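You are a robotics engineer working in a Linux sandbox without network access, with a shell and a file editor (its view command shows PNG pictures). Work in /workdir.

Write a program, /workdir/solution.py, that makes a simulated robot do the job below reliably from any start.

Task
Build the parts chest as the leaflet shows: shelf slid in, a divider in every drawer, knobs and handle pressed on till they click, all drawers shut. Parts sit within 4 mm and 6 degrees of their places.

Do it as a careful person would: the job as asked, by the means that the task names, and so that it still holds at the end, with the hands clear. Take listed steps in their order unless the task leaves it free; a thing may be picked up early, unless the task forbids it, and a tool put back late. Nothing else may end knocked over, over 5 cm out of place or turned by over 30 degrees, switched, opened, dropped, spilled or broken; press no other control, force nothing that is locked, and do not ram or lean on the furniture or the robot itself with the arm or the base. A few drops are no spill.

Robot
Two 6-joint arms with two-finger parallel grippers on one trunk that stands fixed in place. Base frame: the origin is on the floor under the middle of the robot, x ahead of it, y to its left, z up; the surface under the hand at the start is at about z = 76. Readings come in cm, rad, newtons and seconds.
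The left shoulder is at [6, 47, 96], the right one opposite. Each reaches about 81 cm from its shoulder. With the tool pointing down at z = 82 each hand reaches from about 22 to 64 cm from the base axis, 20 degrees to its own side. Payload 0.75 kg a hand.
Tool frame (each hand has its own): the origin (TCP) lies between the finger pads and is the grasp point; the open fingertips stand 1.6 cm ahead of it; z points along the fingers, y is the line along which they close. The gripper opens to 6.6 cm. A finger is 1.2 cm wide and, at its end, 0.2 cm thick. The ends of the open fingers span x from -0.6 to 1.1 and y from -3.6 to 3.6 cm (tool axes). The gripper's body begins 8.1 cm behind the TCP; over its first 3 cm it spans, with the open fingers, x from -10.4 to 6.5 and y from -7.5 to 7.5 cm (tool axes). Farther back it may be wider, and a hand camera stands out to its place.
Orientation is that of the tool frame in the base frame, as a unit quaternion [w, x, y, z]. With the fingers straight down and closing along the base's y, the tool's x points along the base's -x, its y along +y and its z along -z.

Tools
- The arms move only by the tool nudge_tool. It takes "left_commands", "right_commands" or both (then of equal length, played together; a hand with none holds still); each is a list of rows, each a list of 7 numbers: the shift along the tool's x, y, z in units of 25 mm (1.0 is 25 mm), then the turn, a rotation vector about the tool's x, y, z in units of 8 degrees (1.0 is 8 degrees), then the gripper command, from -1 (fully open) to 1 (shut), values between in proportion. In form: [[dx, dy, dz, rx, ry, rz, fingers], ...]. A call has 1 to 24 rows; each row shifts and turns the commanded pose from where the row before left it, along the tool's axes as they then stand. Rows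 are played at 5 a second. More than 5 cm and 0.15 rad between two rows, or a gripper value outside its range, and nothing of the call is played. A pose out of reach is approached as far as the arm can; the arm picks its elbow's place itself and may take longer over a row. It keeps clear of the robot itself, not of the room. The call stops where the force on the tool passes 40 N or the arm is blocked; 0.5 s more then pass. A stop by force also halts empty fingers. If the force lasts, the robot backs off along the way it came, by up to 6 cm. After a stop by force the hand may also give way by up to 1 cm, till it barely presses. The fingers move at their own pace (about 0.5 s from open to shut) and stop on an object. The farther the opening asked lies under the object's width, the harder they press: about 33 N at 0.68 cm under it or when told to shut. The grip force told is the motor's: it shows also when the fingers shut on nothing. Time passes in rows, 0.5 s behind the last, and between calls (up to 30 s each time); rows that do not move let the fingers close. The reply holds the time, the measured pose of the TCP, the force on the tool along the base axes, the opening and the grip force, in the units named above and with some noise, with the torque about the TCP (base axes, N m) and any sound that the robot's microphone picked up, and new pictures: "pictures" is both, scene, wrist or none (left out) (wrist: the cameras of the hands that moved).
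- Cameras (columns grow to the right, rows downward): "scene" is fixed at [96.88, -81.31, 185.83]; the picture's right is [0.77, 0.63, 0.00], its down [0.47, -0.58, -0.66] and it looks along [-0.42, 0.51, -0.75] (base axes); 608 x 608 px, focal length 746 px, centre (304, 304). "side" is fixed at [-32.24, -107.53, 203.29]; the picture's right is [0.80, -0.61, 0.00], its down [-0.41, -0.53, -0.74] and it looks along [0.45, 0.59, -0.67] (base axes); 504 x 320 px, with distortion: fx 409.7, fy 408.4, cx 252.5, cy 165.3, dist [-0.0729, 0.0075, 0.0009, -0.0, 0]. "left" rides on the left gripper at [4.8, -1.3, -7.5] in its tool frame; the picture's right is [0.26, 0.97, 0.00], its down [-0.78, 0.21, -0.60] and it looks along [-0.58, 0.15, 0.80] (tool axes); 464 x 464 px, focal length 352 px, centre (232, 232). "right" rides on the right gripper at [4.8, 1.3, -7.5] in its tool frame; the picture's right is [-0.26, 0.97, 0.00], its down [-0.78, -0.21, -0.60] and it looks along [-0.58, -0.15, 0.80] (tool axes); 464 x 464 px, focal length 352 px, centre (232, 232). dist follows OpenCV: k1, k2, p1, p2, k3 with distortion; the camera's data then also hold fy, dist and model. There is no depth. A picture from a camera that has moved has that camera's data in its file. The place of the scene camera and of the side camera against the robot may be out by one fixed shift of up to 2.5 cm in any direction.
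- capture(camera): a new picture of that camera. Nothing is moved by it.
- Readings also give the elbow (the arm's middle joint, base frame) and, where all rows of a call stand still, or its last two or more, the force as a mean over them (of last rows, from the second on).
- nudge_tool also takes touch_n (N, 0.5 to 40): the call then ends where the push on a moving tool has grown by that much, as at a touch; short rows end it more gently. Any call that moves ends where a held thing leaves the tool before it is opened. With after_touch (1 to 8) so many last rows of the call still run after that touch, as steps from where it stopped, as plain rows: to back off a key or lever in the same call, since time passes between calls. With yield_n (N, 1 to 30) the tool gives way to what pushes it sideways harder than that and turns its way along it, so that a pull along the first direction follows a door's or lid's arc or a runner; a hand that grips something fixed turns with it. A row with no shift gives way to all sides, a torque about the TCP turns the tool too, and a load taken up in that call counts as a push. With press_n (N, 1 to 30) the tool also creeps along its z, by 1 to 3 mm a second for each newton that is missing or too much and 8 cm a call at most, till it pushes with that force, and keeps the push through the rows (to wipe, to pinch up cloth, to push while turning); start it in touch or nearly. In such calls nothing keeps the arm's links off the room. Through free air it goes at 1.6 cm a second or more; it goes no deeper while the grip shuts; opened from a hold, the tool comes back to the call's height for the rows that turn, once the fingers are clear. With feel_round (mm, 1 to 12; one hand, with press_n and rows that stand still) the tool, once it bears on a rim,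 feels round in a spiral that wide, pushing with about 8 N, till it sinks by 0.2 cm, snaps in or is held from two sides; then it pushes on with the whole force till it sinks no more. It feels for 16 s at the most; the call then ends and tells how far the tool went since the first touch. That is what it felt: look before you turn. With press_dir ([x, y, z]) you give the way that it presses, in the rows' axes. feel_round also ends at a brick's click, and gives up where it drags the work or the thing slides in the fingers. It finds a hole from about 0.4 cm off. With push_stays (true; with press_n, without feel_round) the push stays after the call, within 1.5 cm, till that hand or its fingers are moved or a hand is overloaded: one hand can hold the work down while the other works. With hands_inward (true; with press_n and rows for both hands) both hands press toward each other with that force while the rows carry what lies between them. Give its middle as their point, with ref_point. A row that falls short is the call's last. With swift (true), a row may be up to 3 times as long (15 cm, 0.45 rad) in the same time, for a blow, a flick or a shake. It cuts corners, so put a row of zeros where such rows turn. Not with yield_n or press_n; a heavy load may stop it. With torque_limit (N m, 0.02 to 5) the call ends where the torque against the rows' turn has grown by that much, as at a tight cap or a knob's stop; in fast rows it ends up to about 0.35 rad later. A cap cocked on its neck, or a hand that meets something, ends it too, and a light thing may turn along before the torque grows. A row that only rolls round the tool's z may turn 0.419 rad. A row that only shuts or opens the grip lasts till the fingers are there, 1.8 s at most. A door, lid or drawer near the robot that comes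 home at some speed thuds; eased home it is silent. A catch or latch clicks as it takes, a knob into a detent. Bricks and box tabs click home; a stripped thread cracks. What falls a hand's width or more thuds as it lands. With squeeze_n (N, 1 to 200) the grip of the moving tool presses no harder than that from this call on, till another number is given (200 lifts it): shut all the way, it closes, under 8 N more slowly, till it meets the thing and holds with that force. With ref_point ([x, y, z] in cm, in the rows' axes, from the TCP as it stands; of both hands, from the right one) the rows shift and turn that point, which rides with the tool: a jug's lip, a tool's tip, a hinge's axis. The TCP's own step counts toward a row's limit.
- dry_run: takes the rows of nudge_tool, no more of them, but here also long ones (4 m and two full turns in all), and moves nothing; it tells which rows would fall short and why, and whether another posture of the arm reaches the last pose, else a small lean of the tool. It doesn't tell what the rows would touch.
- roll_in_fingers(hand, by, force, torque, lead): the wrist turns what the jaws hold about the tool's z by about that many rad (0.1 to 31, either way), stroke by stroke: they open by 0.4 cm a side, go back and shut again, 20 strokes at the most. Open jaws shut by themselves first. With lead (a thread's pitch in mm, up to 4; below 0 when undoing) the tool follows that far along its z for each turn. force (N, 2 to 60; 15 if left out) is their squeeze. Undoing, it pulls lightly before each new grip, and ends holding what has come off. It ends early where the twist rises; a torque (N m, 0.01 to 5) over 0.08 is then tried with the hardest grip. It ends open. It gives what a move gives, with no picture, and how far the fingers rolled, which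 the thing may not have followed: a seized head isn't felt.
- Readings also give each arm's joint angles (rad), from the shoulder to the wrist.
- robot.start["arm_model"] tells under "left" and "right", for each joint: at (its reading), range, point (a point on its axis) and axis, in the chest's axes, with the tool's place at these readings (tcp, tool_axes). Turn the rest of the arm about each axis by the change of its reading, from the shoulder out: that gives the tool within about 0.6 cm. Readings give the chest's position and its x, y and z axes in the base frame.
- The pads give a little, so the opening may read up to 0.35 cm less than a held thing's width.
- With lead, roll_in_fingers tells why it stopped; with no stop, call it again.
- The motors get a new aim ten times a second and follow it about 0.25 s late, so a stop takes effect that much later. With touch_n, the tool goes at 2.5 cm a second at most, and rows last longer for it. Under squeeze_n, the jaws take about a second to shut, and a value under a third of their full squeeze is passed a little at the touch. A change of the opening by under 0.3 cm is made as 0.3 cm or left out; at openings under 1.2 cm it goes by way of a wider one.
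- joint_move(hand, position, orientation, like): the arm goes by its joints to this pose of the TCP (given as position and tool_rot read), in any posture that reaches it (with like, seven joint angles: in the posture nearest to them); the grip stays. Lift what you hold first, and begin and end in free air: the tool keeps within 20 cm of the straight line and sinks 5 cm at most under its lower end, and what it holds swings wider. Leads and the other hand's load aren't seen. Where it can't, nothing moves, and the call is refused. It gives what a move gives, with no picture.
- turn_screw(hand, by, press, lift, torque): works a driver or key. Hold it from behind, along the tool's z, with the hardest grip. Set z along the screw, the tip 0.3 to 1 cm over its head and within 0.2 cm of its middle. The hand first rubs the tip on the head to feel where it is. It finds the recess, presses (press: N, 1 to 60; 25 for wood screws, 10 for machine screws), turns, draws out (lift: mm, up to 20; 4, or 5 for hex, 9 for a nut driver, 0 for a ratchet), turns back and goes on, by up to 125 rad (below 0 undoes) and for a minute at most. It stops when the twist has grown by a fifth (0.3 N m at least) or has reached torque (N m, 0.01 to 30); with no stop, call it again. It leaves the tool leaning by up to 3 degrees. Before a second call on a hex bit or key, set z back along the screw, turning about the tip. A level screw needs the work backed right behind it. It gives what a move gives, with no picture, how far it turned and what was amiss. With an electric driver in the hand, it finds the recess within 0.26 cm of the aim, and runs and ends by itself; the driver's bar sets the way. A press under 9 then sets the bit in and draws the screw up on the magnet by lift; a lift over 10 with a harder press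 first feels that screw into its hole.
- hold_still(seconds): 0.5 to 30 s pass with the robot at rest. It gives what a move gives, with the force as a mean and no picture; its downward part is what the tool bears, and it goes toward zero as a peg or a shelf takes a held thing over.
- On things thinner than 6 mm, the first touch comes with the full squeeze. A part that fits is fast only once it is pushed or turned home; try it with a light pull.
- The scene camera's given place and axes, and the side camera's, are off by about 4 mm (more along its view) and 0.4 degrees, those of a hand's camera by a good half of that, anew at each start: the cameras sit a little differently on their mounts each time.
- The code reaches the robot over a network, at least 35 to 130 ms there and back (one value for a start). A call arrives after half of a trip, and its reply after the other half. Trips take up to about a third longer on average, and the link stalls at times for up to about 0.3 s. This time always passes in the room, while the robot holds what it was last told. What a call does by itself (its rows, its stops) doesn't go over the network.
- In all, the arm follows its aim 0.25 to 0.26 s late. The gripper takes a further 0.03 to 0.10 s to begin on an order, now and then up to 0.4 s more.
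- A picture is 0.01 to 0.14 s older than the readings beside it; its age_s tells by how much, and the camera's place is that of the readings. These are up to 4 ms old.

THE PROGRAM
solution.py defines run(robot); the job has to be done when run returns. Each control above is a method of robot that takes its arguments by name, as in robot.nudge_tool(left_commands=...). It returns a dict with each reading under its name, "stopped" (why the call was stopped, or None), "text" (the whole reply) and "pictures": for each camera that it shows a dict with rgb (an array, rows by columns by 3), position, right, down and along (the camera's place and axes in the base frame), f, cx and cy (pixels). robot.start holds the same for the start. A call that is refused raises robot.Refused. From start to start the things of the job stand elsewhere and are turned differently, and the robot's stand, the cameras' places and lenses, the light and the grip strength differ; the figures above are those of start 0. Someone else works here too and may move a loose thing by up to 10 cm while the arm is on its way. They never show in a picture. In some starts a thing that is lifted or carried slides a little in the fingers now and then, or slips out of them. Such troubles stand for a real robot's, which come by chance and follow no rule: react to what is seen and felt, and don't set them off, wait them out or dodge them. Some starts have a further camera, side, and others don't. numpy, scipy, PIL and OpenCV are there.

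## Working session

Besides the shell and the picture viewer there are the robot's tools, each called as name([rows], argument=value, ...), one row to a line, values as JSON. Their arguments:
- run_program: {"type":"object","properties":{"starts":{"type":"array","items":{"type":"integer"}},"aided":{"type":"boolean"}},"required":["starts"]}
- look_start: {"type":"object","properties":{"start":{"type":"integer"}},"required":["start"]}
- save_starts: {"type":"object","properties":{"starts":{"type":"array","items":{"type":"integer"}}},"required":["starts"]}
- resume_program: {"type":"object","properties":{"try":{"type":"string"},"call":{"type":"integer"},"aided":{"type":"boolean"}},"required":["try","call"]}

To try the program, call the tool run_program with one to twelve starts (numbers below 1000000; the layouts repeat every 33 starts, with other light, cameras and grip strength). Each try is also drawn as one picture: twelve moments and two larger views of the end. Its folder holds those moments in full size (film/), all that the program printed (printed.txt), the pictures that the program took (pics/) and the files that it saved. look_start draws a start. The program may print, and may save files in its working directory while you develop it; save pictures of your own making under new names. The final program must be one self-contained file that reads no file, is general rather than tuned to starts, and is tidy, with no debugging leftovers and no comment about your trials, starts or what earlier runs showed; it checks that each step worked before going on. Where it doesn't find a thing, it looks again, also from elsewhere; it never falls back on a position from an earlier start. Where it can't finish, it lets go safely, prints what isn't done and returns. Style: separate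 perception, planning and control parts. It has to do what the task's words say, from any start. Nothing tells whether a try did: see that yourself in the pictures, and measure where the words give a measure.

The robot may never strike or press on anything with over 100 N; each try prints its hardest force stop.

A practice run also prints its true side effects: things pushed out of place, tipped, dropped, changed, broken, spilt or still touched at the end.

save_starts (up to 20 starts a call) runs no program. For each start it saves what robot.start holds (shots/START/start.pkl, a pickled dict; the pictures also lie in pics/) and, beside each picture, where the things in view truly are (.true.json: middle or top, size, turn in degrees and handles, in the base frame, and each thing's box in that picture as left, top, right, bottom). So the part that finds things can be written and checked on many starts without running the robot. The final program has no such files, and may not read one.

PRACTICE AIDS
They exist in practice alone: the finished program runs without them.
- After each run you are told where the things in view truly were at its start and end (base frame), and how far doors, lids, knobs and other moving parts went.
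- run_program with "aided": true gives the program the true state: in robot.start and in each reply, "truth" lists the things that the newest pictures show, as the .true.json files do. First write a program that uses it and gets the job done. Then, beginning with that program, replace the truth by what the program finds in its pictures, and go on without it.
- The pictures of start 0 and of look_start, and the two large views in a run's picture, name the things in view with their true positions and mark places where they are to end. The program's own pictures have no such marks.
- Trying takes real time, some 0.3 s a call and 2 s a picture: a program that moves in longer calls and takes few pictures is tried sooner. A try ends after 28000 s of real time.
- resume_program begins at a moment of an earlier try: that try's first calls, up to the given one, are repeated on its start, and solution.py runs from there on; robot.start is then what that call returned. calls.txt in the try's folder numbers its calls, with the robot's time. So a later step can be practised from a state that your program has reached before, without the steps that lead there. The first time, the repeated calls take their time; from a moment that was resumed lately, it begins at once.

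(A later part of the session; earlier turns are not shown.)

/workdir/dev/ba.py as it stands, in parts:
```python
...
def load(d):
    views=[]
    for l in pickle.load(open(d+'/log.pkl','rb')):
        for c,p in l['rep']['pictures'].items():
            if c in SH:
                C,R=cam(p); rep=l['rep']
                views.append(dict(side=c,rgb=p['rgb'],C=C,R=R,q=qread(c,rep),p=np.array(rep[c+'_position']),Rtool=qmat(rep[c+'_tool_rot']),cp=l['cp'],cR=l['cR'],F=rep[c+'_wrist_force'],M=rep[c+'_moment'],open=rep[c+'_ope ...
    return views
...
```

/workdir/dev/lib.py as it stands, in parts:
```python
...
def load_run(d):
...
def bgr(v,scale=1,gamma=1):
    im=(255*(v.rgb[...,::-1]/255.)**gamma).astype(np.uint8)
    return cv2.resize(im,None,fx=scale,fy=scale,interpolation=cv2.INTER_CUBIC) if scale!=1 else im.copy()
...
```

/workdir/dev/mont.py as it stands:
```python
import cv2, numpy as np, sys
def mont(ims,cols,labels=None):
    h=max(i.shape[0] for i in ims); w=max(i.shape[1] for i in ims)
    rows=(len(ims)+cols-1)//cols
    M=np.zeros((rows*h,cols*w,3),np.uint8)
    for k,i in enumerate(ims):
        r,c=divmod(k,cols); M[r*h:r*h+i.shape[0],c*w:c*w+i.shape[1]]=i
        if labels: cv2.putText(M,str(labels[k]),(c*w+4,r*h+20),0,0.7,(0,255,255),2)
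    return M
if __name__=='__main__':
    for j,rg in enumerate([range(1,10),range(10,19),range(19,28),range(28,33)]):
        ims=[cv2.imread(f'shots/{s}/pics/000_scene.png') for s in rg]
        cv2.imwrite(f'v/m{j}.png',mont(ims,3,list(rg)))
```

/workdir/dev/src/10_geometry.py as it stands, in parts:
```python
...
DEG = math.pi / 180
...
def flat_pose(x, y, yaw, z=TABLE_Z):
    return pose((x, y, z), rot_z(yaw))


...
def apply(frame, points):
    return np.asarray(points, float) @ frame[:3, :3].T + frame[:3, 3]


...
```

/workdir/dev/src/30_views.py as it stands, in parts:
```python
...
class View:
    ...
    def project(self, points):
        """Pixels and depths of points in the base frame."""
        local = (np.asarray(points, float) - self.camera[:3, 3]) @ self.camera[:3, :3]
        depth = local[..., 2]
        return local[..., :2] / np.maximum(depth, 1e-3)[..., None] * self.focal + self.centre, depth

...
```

View /workdir/v/a.png

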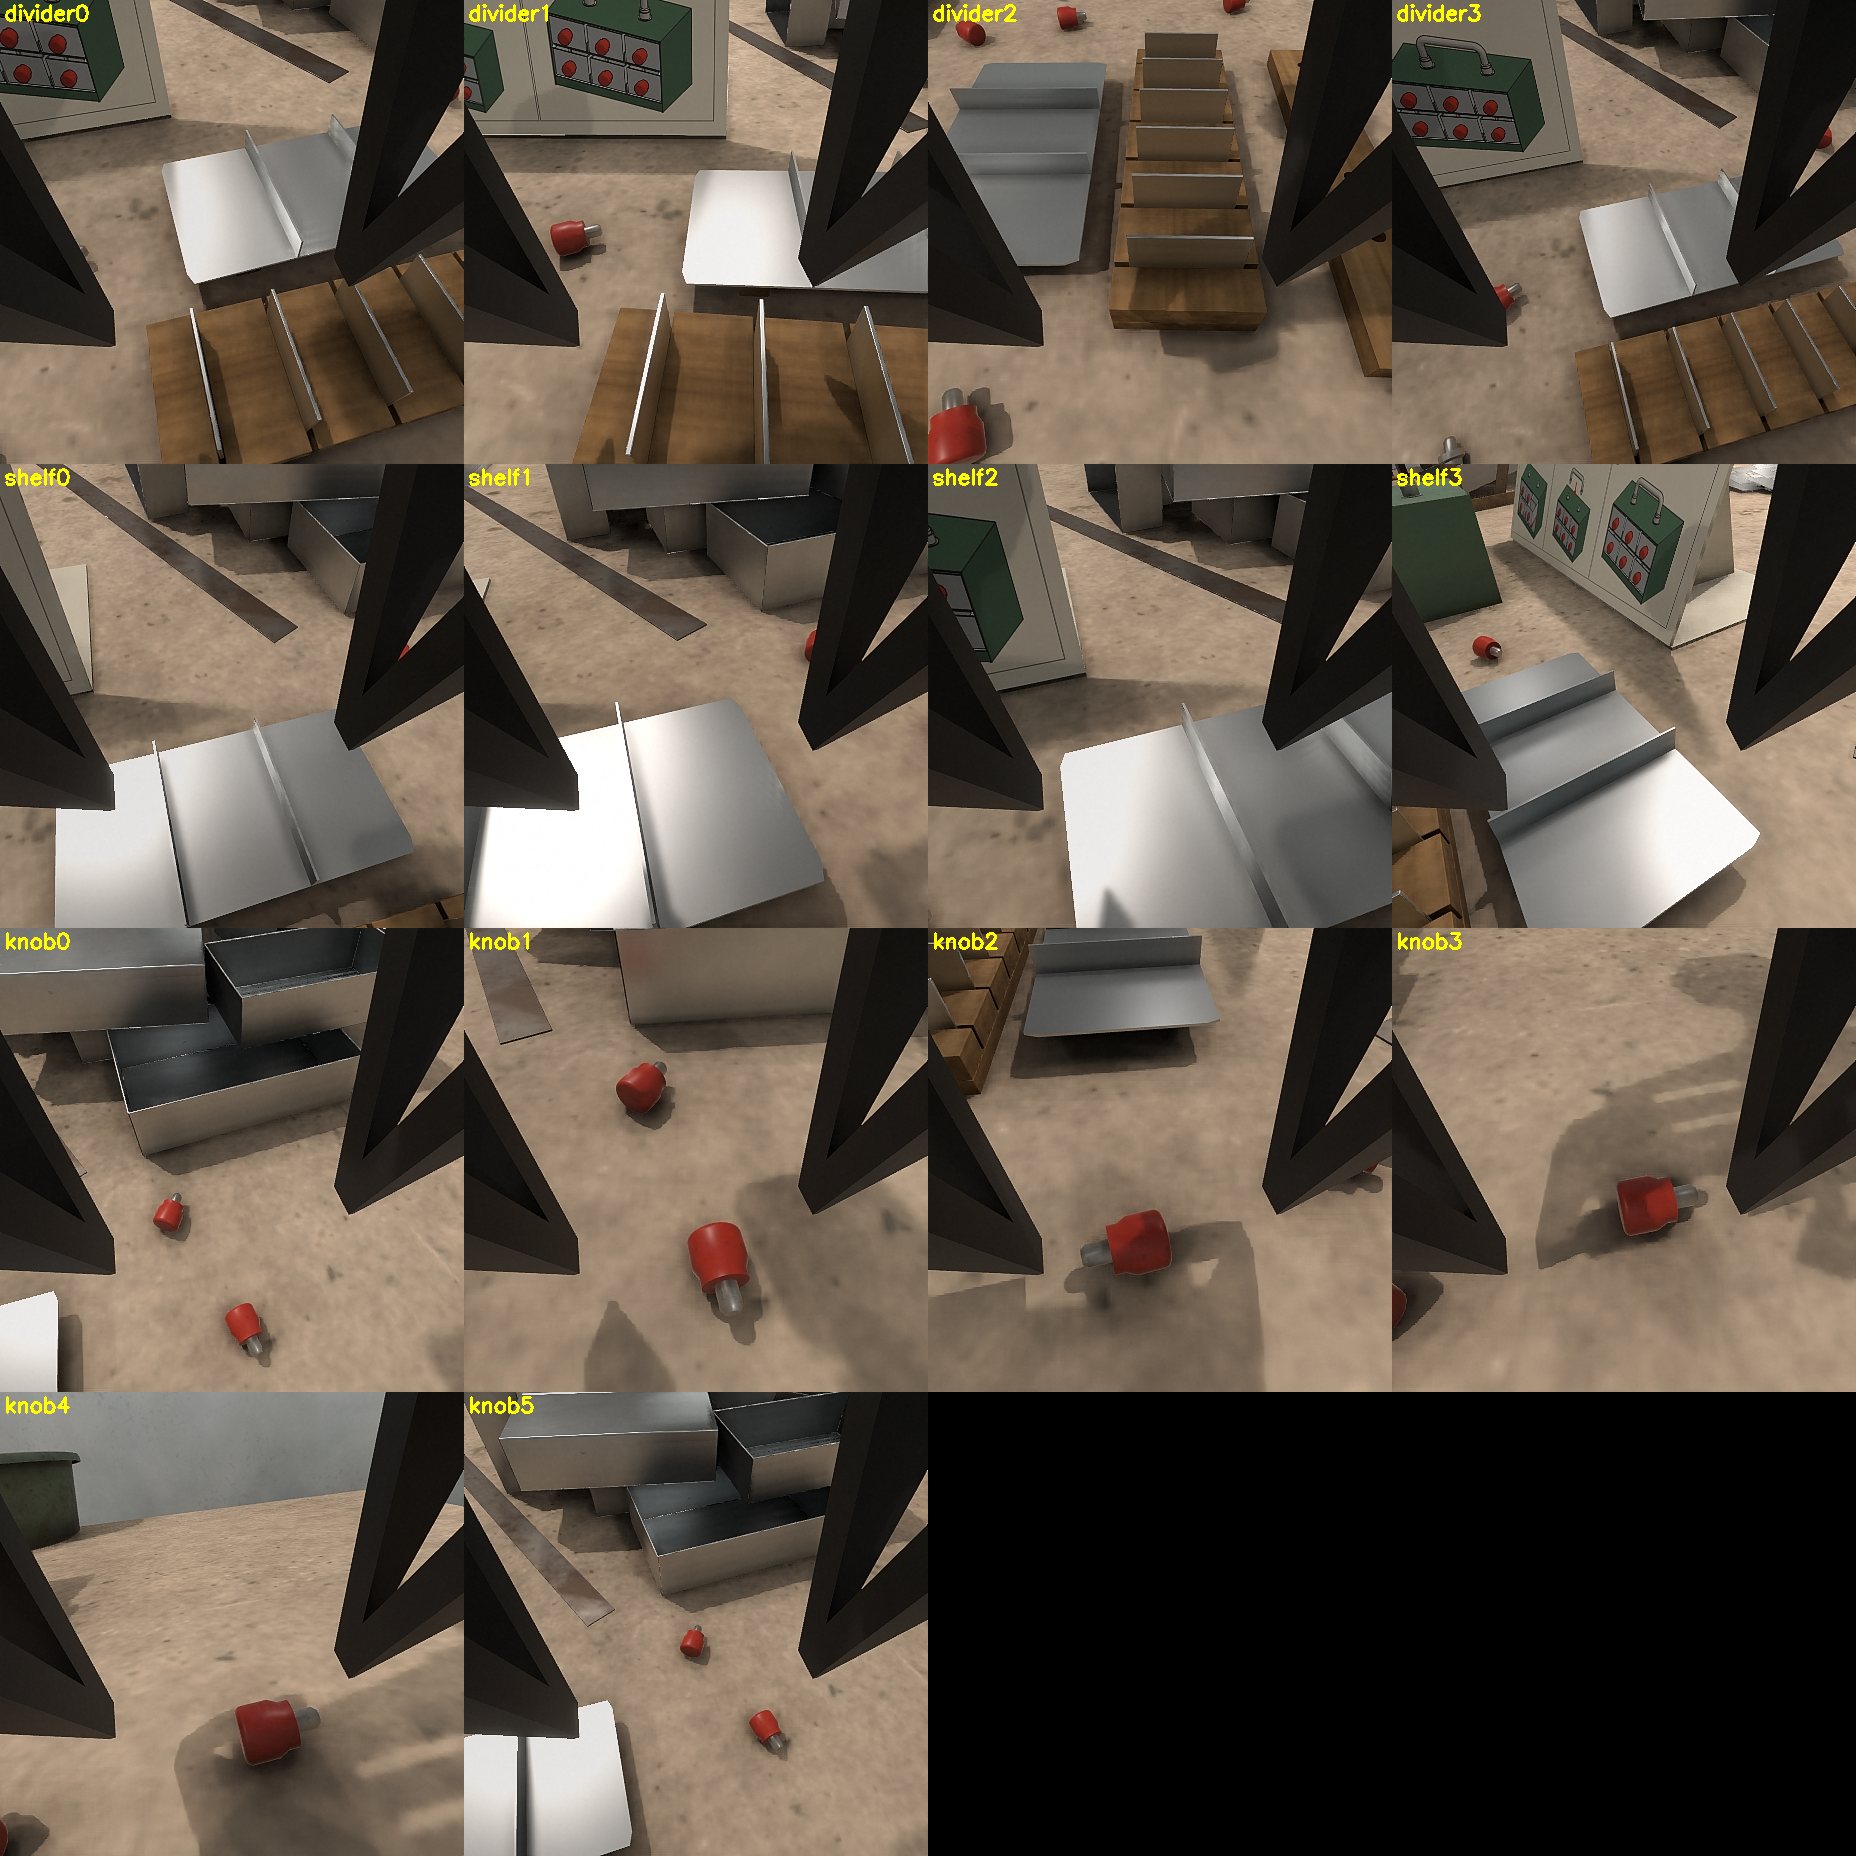

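View /workdir/v/b.png

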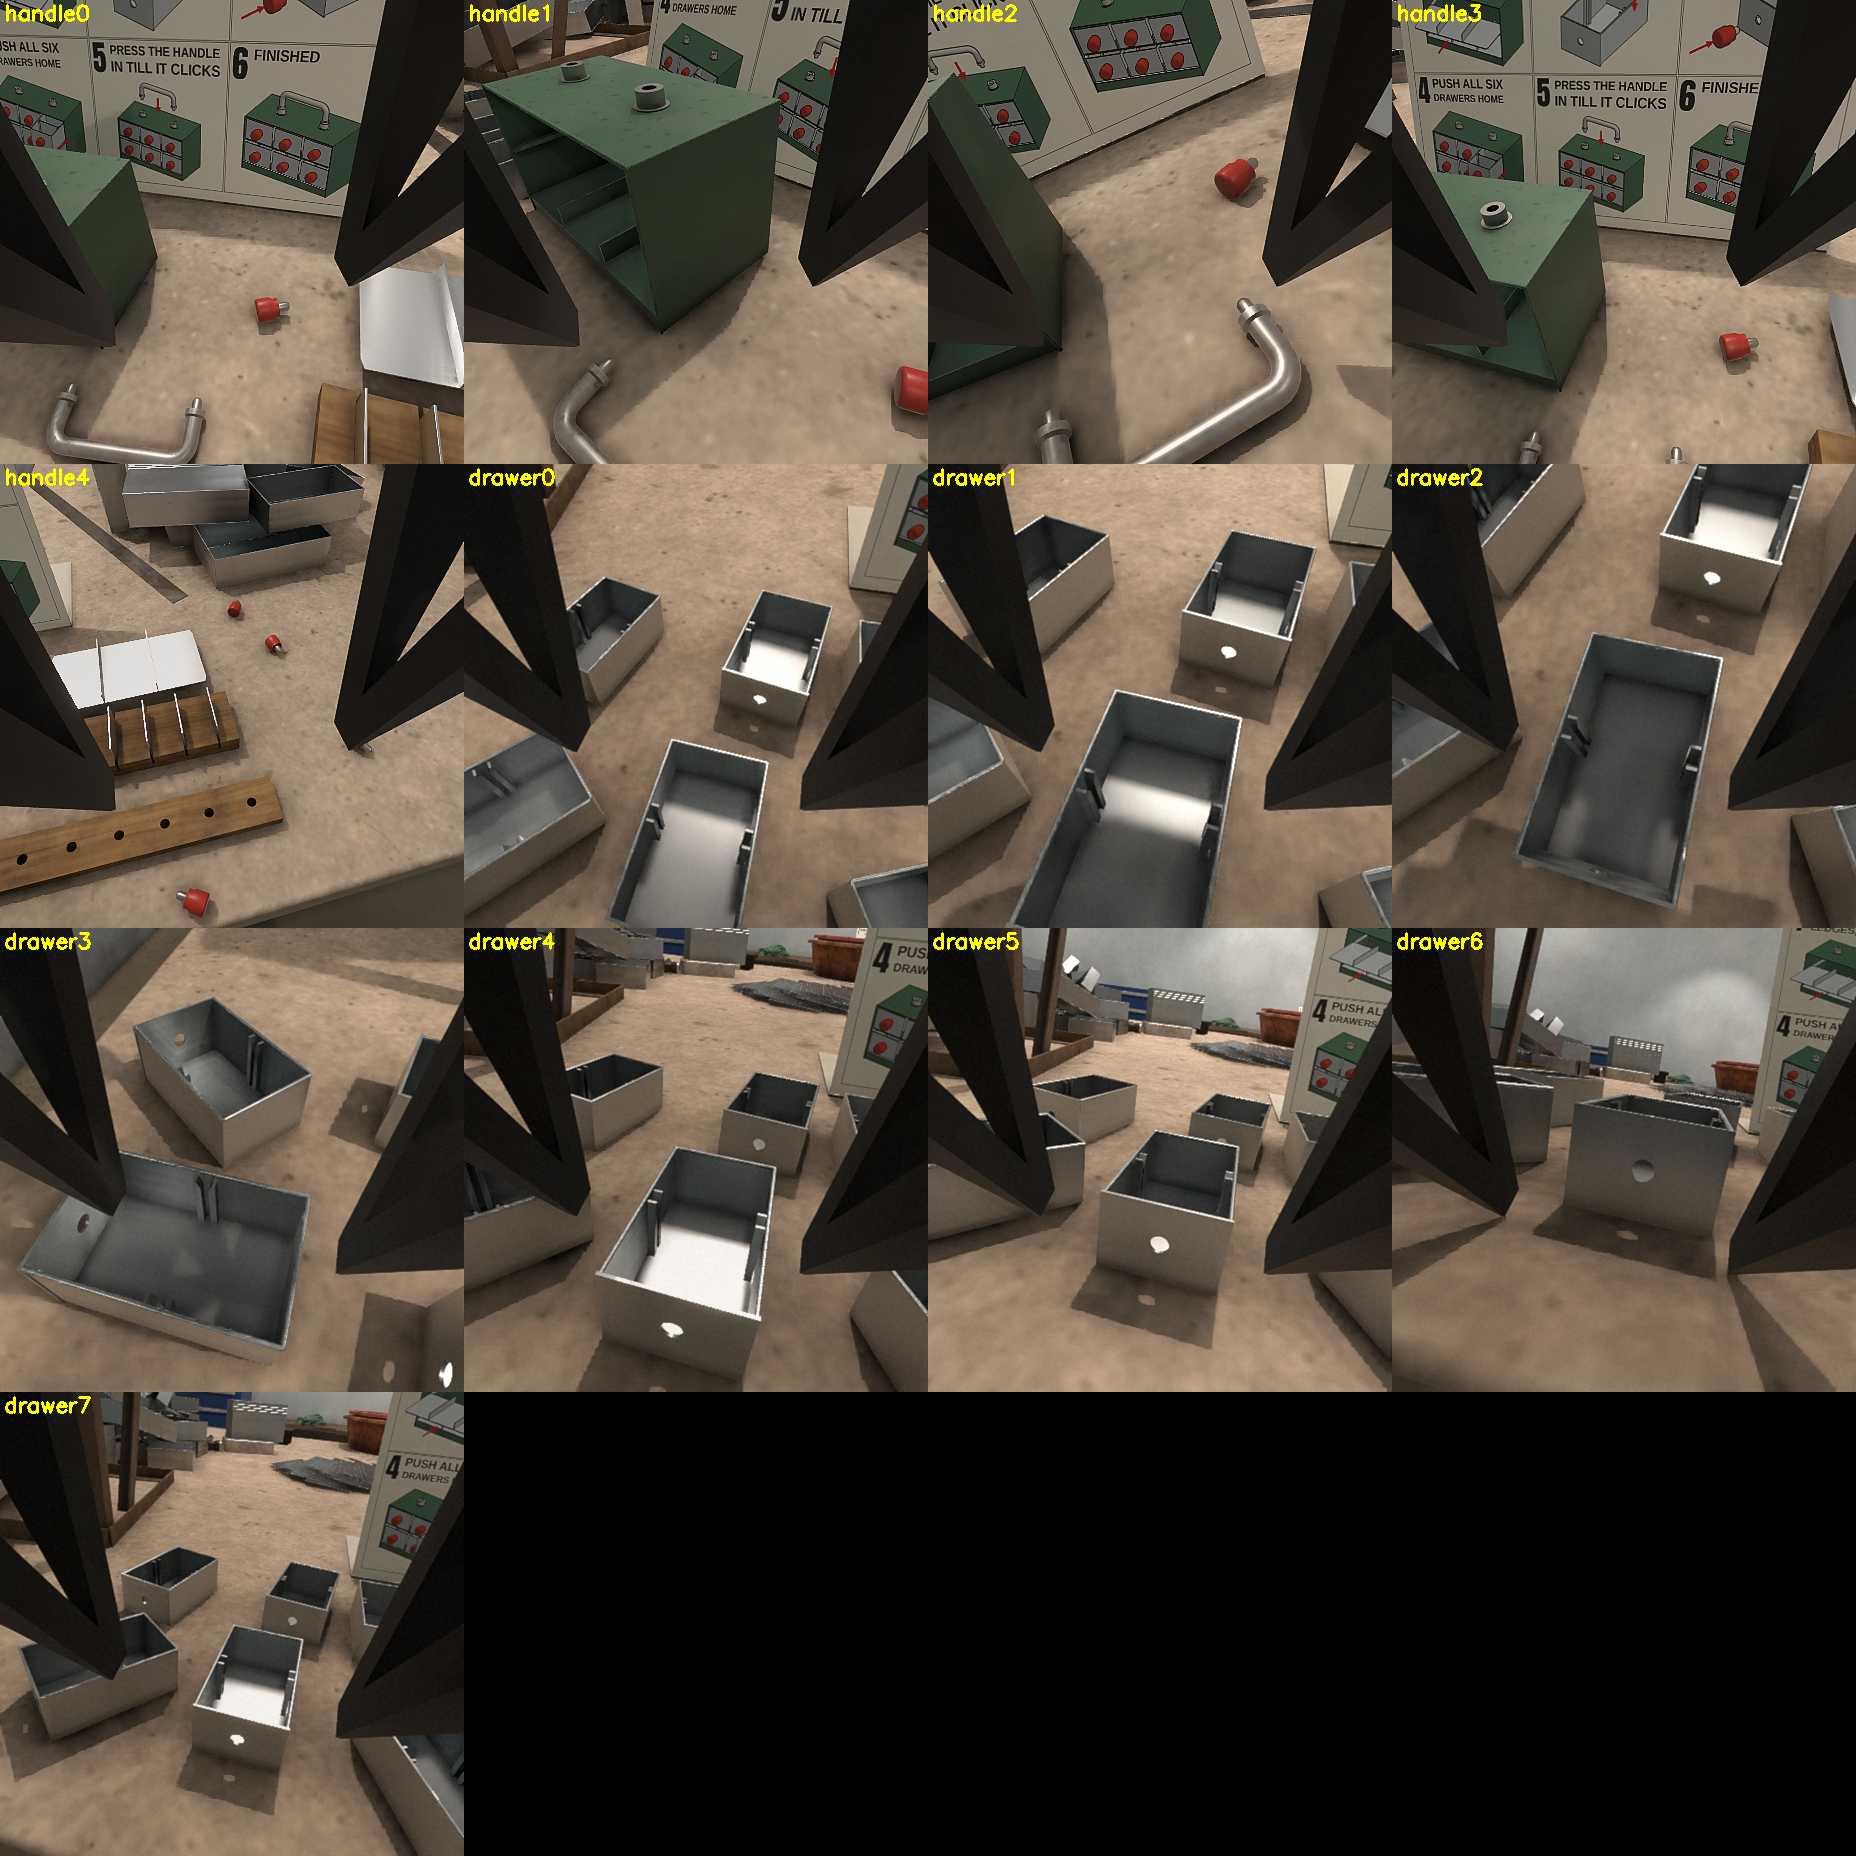

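View /workdir/v/c.png

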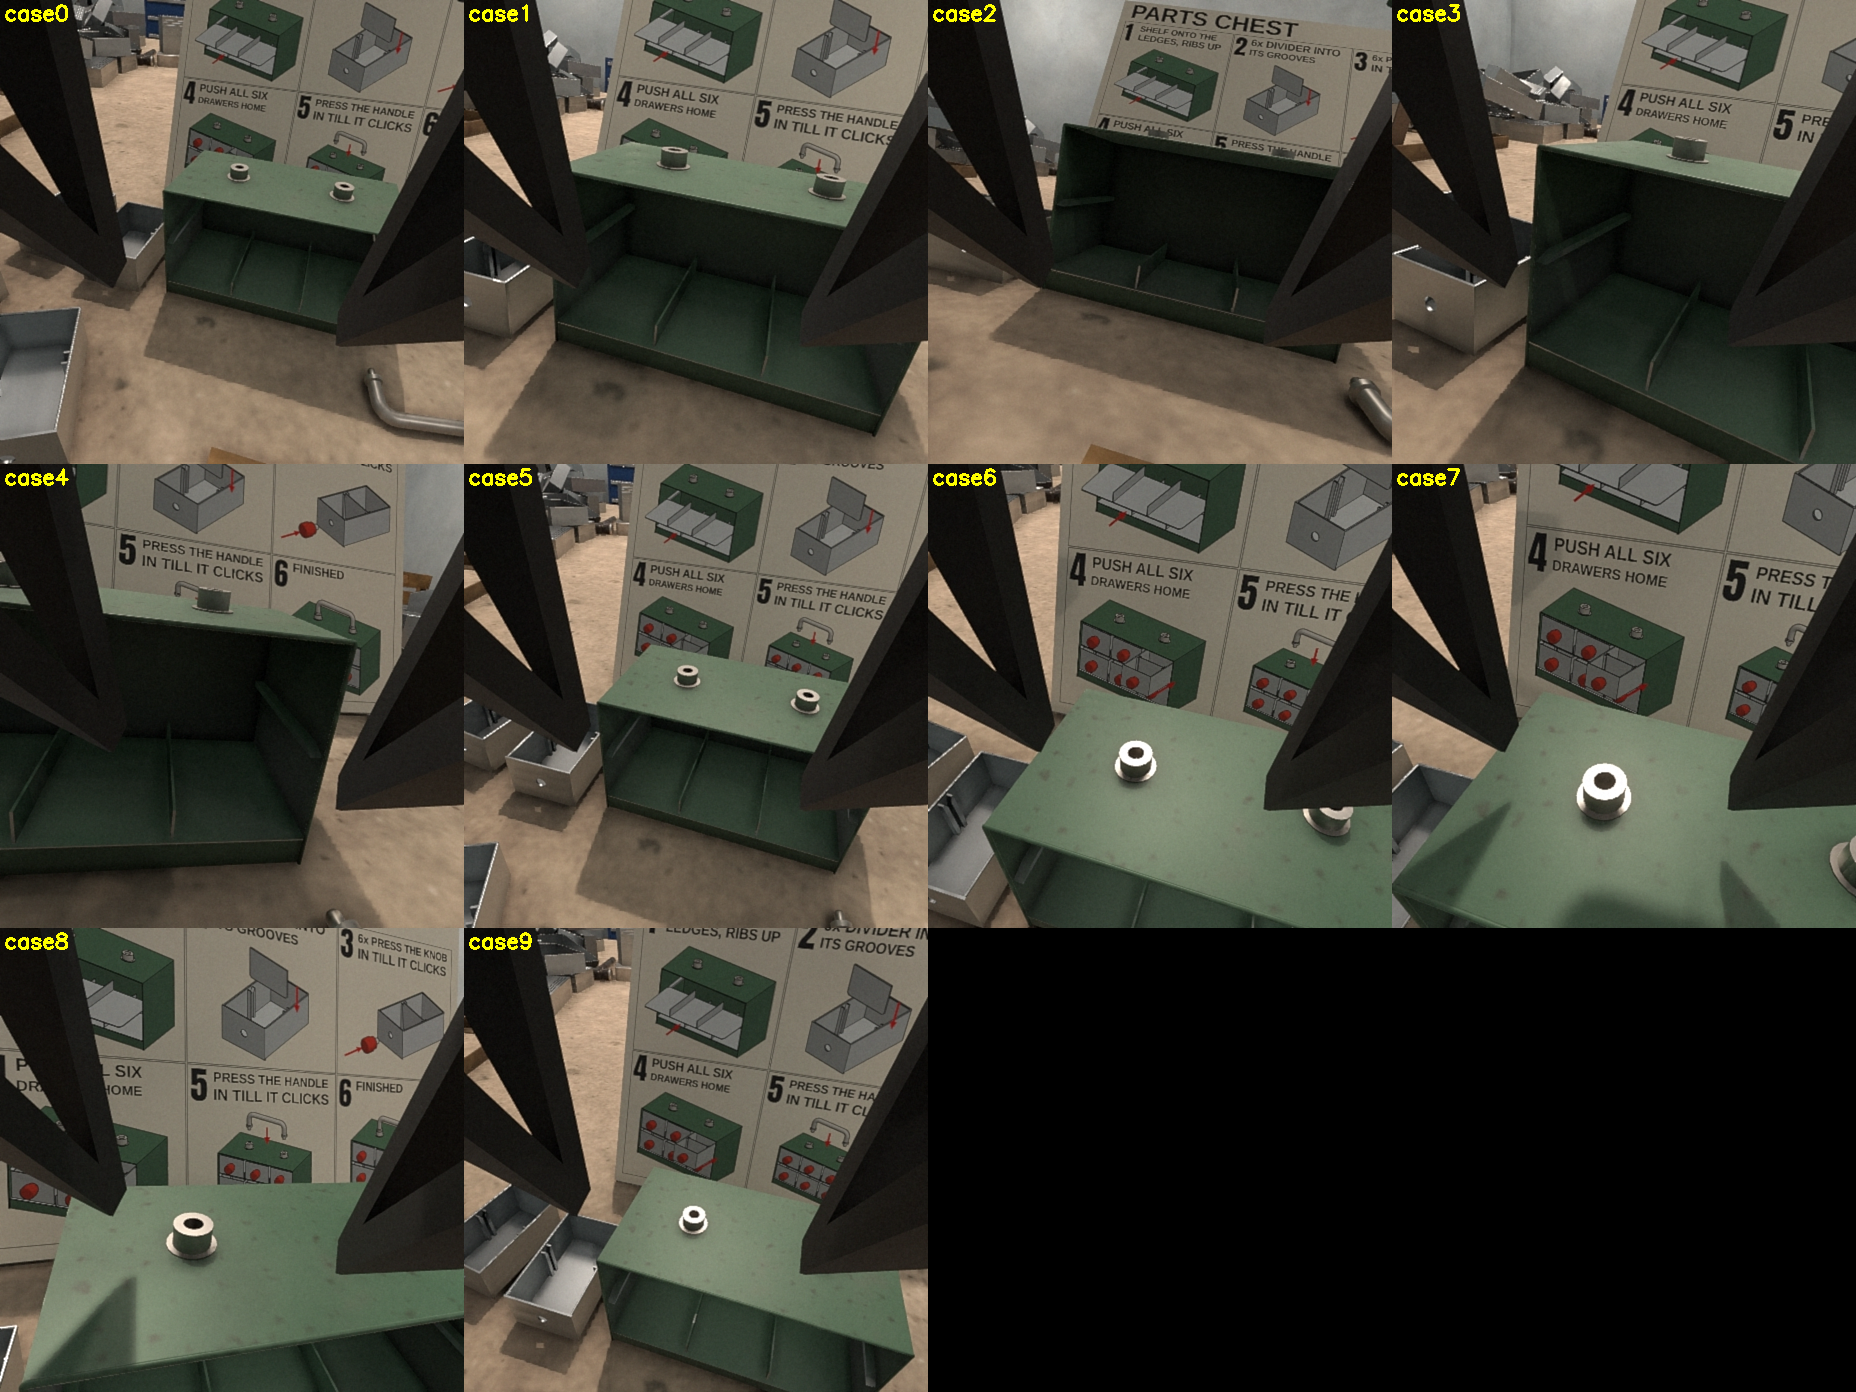

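```bash
cd /workdir/dev; cat >> lib.py <<'E'
def rect(v,o,u,w,ur,wr,ppc=60,gamma=1,grid=True,gain=1):
    """picture of the plane o+a*u+b*w; a to the right, b upward"""
    o,u,w=map(lambda a:np.array(a,float),(o,u,w))
    a=np.arange(ur[0],ur[1],1/ppc); b=np.arange(wr[1],wr[0],-1/ppc)
    P=o+a[None,:,None]*u+b[:,None,None]*w
    px,_=v.project(P)
    im=cv2.remap(np.clip(bgr(v,1,gamma)*float(gain),0,255).astype(np.uint8),px[...,0].astype(np.float32),px[...,1].astype(np.float32),cv2.INTER_CUBIC)
    if grid:
        for x in np.arange(np.ceil(ur[0]),ur[1]):
            for y in np.arange(np.ceil(wr[0]),wr[1]):
                c=(int(round((x-ur[0])*ppc)),int(round((wr[1]-y)*ppc)))
                cv2.drawMarker(im,c,(255,255,0) if x and y else (0,0,255),cv2.MARKER_CROSS,7,1)
    return im
E
cat > t.py <<'E'
from lib import *
D,arms,V=load_run('/workdir/runs/006_start31')
d=V['drawer']
ims=[rect(d[i],(46.4,32.4,79.6),X,Y,(-5,5),(-3.5,3.5),90,.7) for i in (1,2,3,4)]
cv2.imwrite('../v/a.png',mont(ims,2))
ims=[rect(d[3],(46.4,32.4+2.2,76),X,Z,(-2,3),(0,4.5),150,.6),rect(d[2],(46.4,32.4+2.2,76),X,Z,(-2,3),(0,4.5),150,.6),rect(d[5],(42.2,32.4,76),-Y,Z,(-3,3),(-.5,4),150,.7),rect(d[6],(42.2,32.4,76),-Y,Z,(-3,3),(-.5,4),150,.7)]
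cv2.imwrite('../v/b.png',mont(ims,2))
E
python3 t.py
```

```text
(no output)
```

View /workdir/v/a.png

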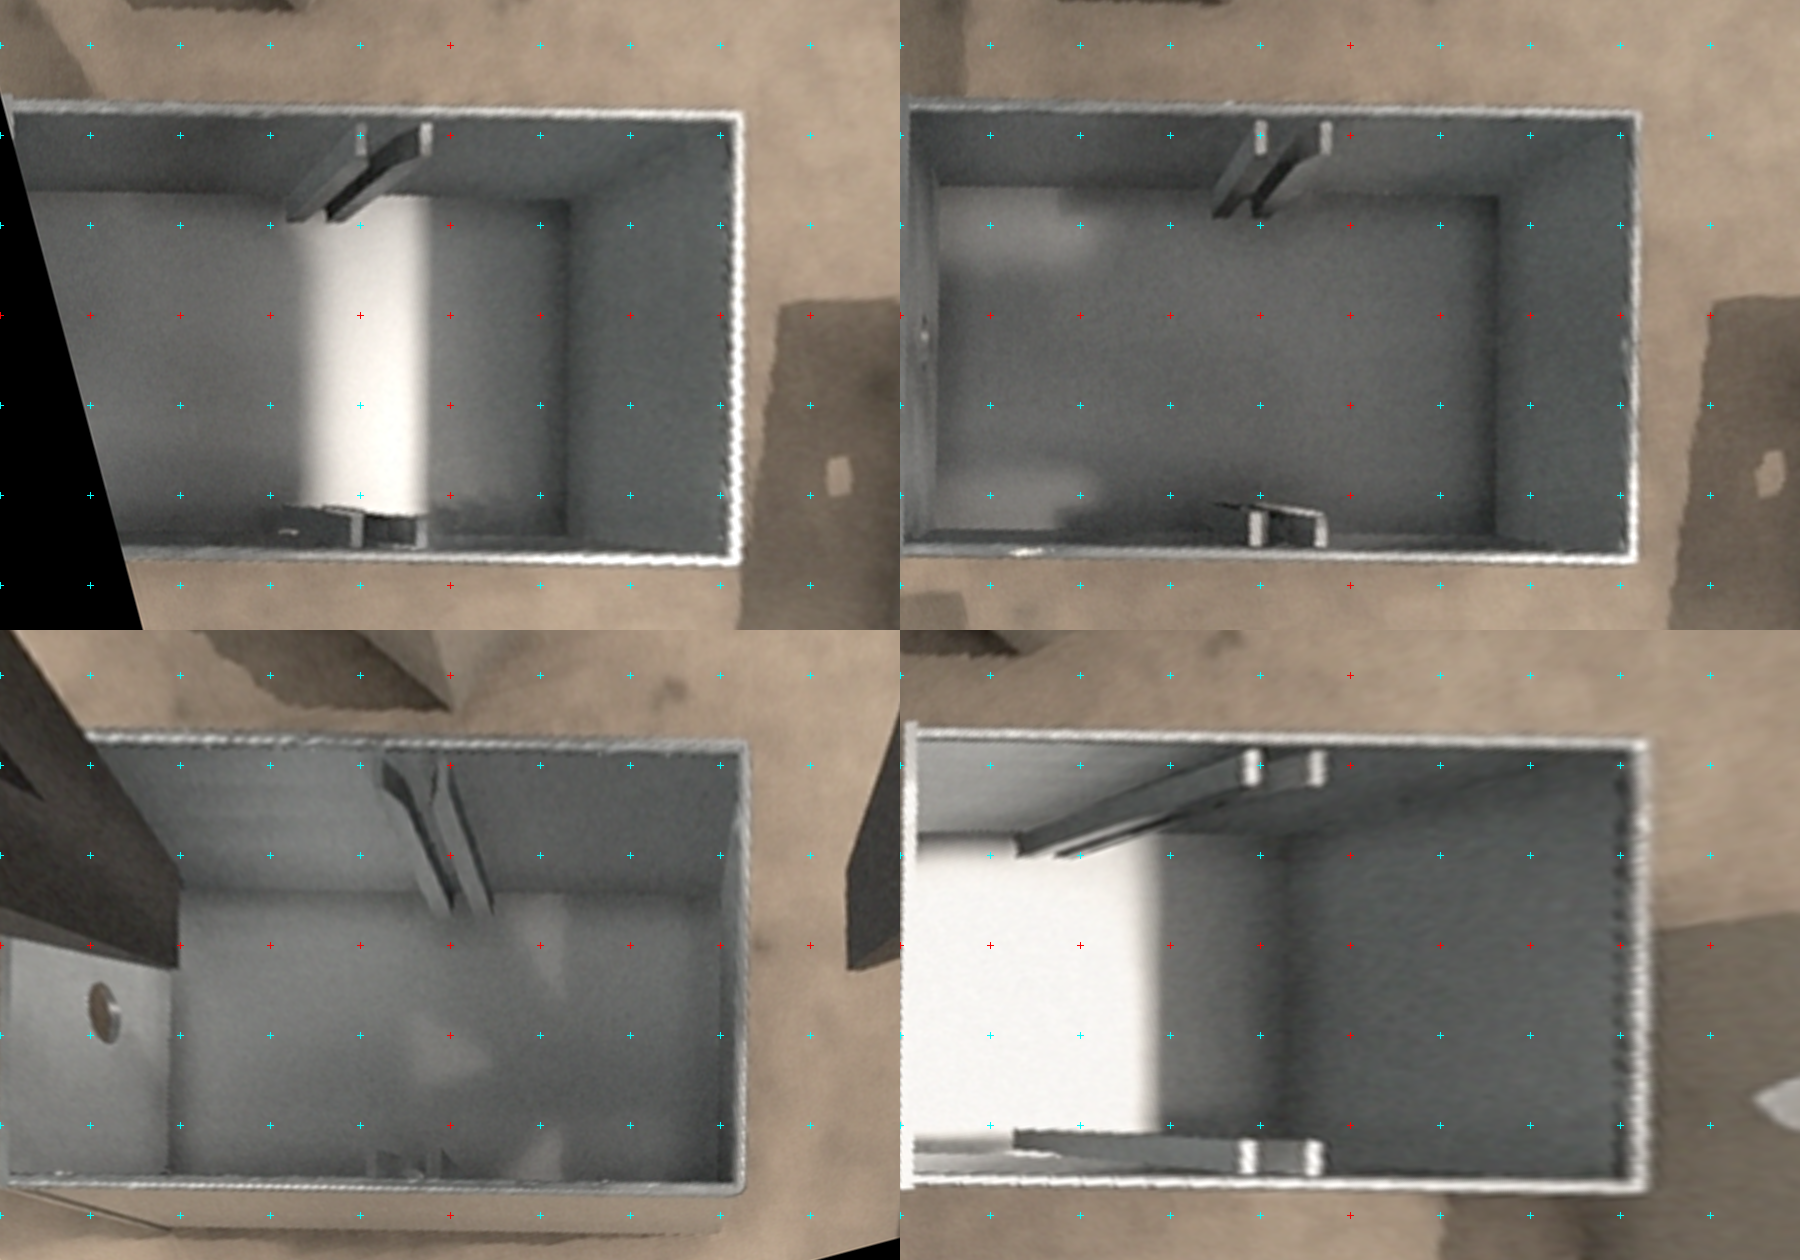

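View /workdir/v/b.png

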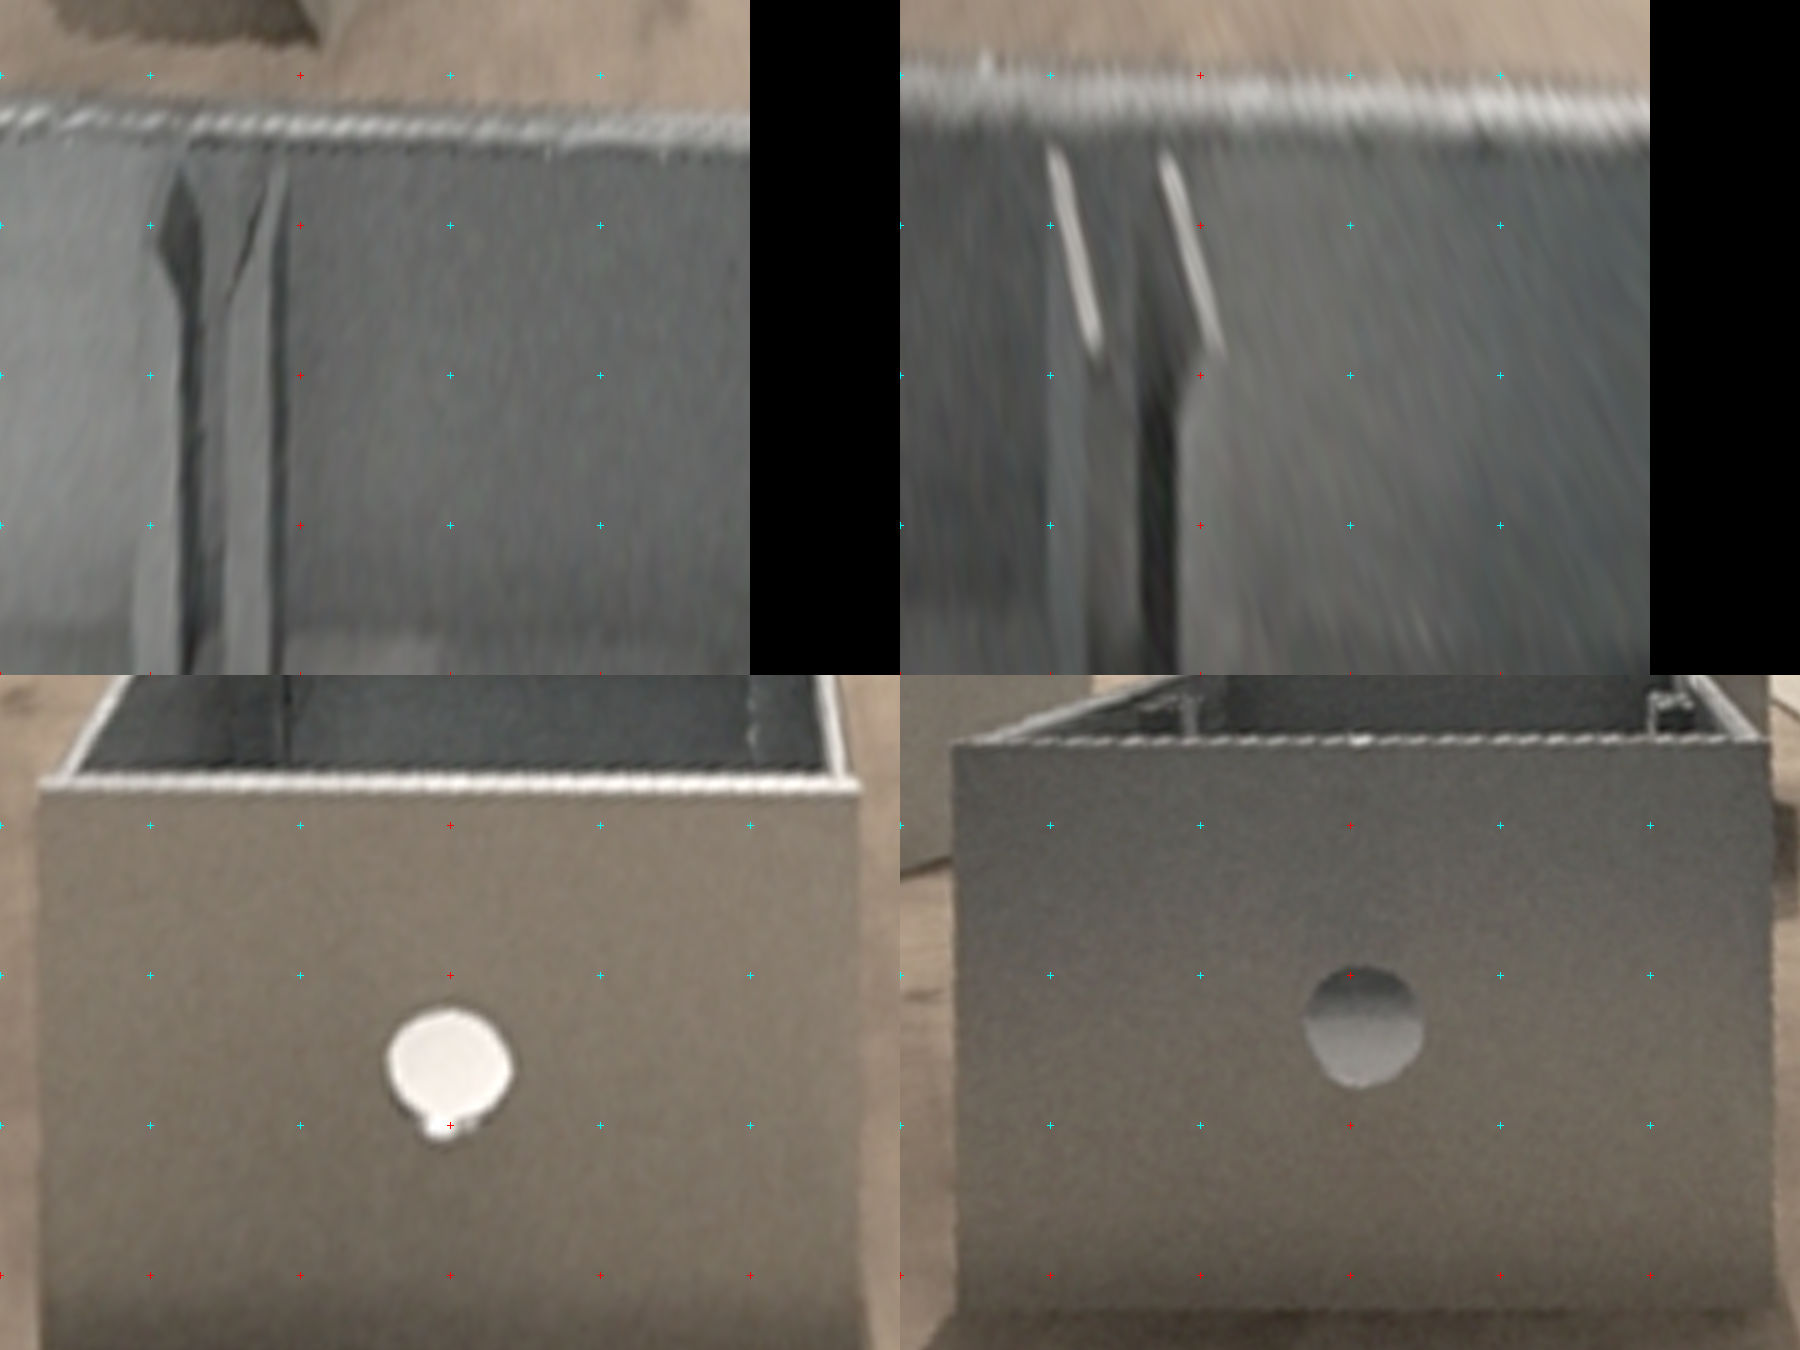

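```bash
cd /workdir/dev; python3 - <<'E'
import json
for t in json.load(open('/workdir/shots/31/pics/000_scene.true.json')) if isinstance(json.load(open('/workdir/shots/31/pics/000_scene.true.json')),list) else json.load(open('/workdir/shots/31/pics/000_scene.true.json'))['things']:
    print({k:v for k,v in t.items() if k!='box'})
E
cat > t.py <<'E'
from lib import *
D,arms,V=load_run('/workdir/runs/006_start31')
print({k:(a.offsets/DEG,a.calibration[6:9]) for k,a in arms.items()})
d=V['case']
F=flat_pose(59.3,9.5,-1*DEG)
ims=[rect(d[i],apply(F,(0,0,9.8)),-F[:3,1],F[:3,0],(-10,10),(-5.5,5.5),45,.7) for i in (5,6,9)]+[rect(V['handle'][1],apply(F,(0,0,9.8)),-F[:3,1],F[:3,0],(-10,10),(-5.5,5.5),45,.7)]
ims+=[rect(d[i],apply(F,(-4.45,0,0)),-F[:3,1],Z,(-10,10),(-.5,10.5),45,.5,gain=1.3) for i in (1,2,3,4)]
cv2.imwrite('../v/a.png',mont(ims,2))
E
python3 t.py
```

```text
{'name': 'chest case', 'centre': [59.3, 9.5, 81.3], 'size': [17.0, 8.9, 10.7], 'yaw': -91.0, 'tilt': 0, 'foot_top_z': [76.0, 86.7]}
{'name': 'ribbed shelf', 'centre': [61.2, -23.7, 78.3], 'size': [16.4, 8.4, 1.5], 'yaw': -88.0, 'tilt': 0, 'foot_top_z': [77.6, 79.1]}
{'name': 'small steel drawer', 'centre': [45.0, 42.1, 77.8], 'size': [5.2, 3.6, 8.4], 'yaw': -129.0, 'tilt': 90, 'foot_top_z': [76.0, 79.6]}
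{'name': 'drawer divider', 'centre': [52.2, -15.5, 78.4], 'size': [0.2, 4.7, 3.2], 'yaw': -90.0, 'tilt': 0, 'foot_top_z': [76.8, 80.0]}
{'name': 'small steel drawer', 'centre': [46.4, 32.4, 77.8], 'size': [5.2, 3.6, 8.4], 'yaw': -90.0, 'tilt': 90, 'foot_top_z': [76.0, 79.6]}
{'name': 'drawer divider', 'centre': [52.2, -18.7, 78.4], 'size': [0.2, 4.7, 3.2], 'yaw': -90.0, 'tilt': 0, 'foot_top_z': [76.8, 80.0]}
{'name': 'small steel drawer', 'centre': [43.6, 21.8, 77.8], 'size': [5.2, 3.6, 8.4], 'yaw': -64.0, 'tilt': 90, 'foot_top_z': [76.0, 79.6]}
{'name': 'drawer divider', 'centre': [52.2, -21.9, 78.4], 'size': [0.2, 4.7, 3.2], 'yaw': -90.0, 'tilt': 0, 'foot_top_z': [76.8, 80.0]}
{'name': 'small steel drawer', 'centre': [58.2, 42.7, 77.8], 'size': [5.2, 3.6, 8.4], 'yaw': -104.0, 'tilt': 90, 'foot_top_z': [76.0, 79.6]}
{'name': 'drawer divider', 'centre': [52.2, -25.1, 78.4], 'size': [0.2, 4.7, 3.2], 'yaw': -90.0, 'tilt': 0, 'foot_top_z': [76.8, 80.0]}
{'name': 'small steel drawer', 'centre': [59.7, 30.3, 77.8], 'size': [5.2, 3.6, 8.4], 'yaw': -98.0, 'tilt': 90, 'foot_top_z': [76.0, 79.6]}
{'name': 'drawer divider', 'centre': [52.2, -28.3, 78.4], 'size': [0.2, 4.7, 3.2], 'yaw': -90.0, 'tilt': 0, 'foot_top_z': [76.8, 80.0]}
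{'name': 'small steel drawer', 'centre': [58.4, 22.9, 77.8], 'size': [5.2, 3.6, 8.4], 'yaw': -90.0, 'tilt': 90, 'foot_top_z': [76.0, 79.6]}
{'name': 'drawer divider', 'centre': [52.2, -31.5, 78.4], 'size': [0.2, 4.7, 3.2], 'yaw': -90.0, 'tilt': 0, 'foot_top_z': [76.8, 80.0]}
{'name': 'red knob', 'centre': [61.3, -41.2, 76.9], 'size': [1.7, 1.7, 2.4], 'yaw': 14.0, 'tilt': 92, 'foot_top_z': [76.0, 77.8]}
{'name': 'red knob', 'centre': [43.7, -3.5, 76.8], 'size': [1.7, 1.7, 2.4], 'yaw': -92.0, 'tilt': 92, 'foot_top_z': [75.8, 77.9]}
{'left': (array([-1.52, -0.1 ,  0.1 ,  3.23,  2.17, -0.07]), array([-0.07, -0.22, -0.22])), 'right': (array([-1.35, -0.02,  0.03,  2.09,  4.81, -1.59]), array([-0.19, -0.07,  0.07]))}
```

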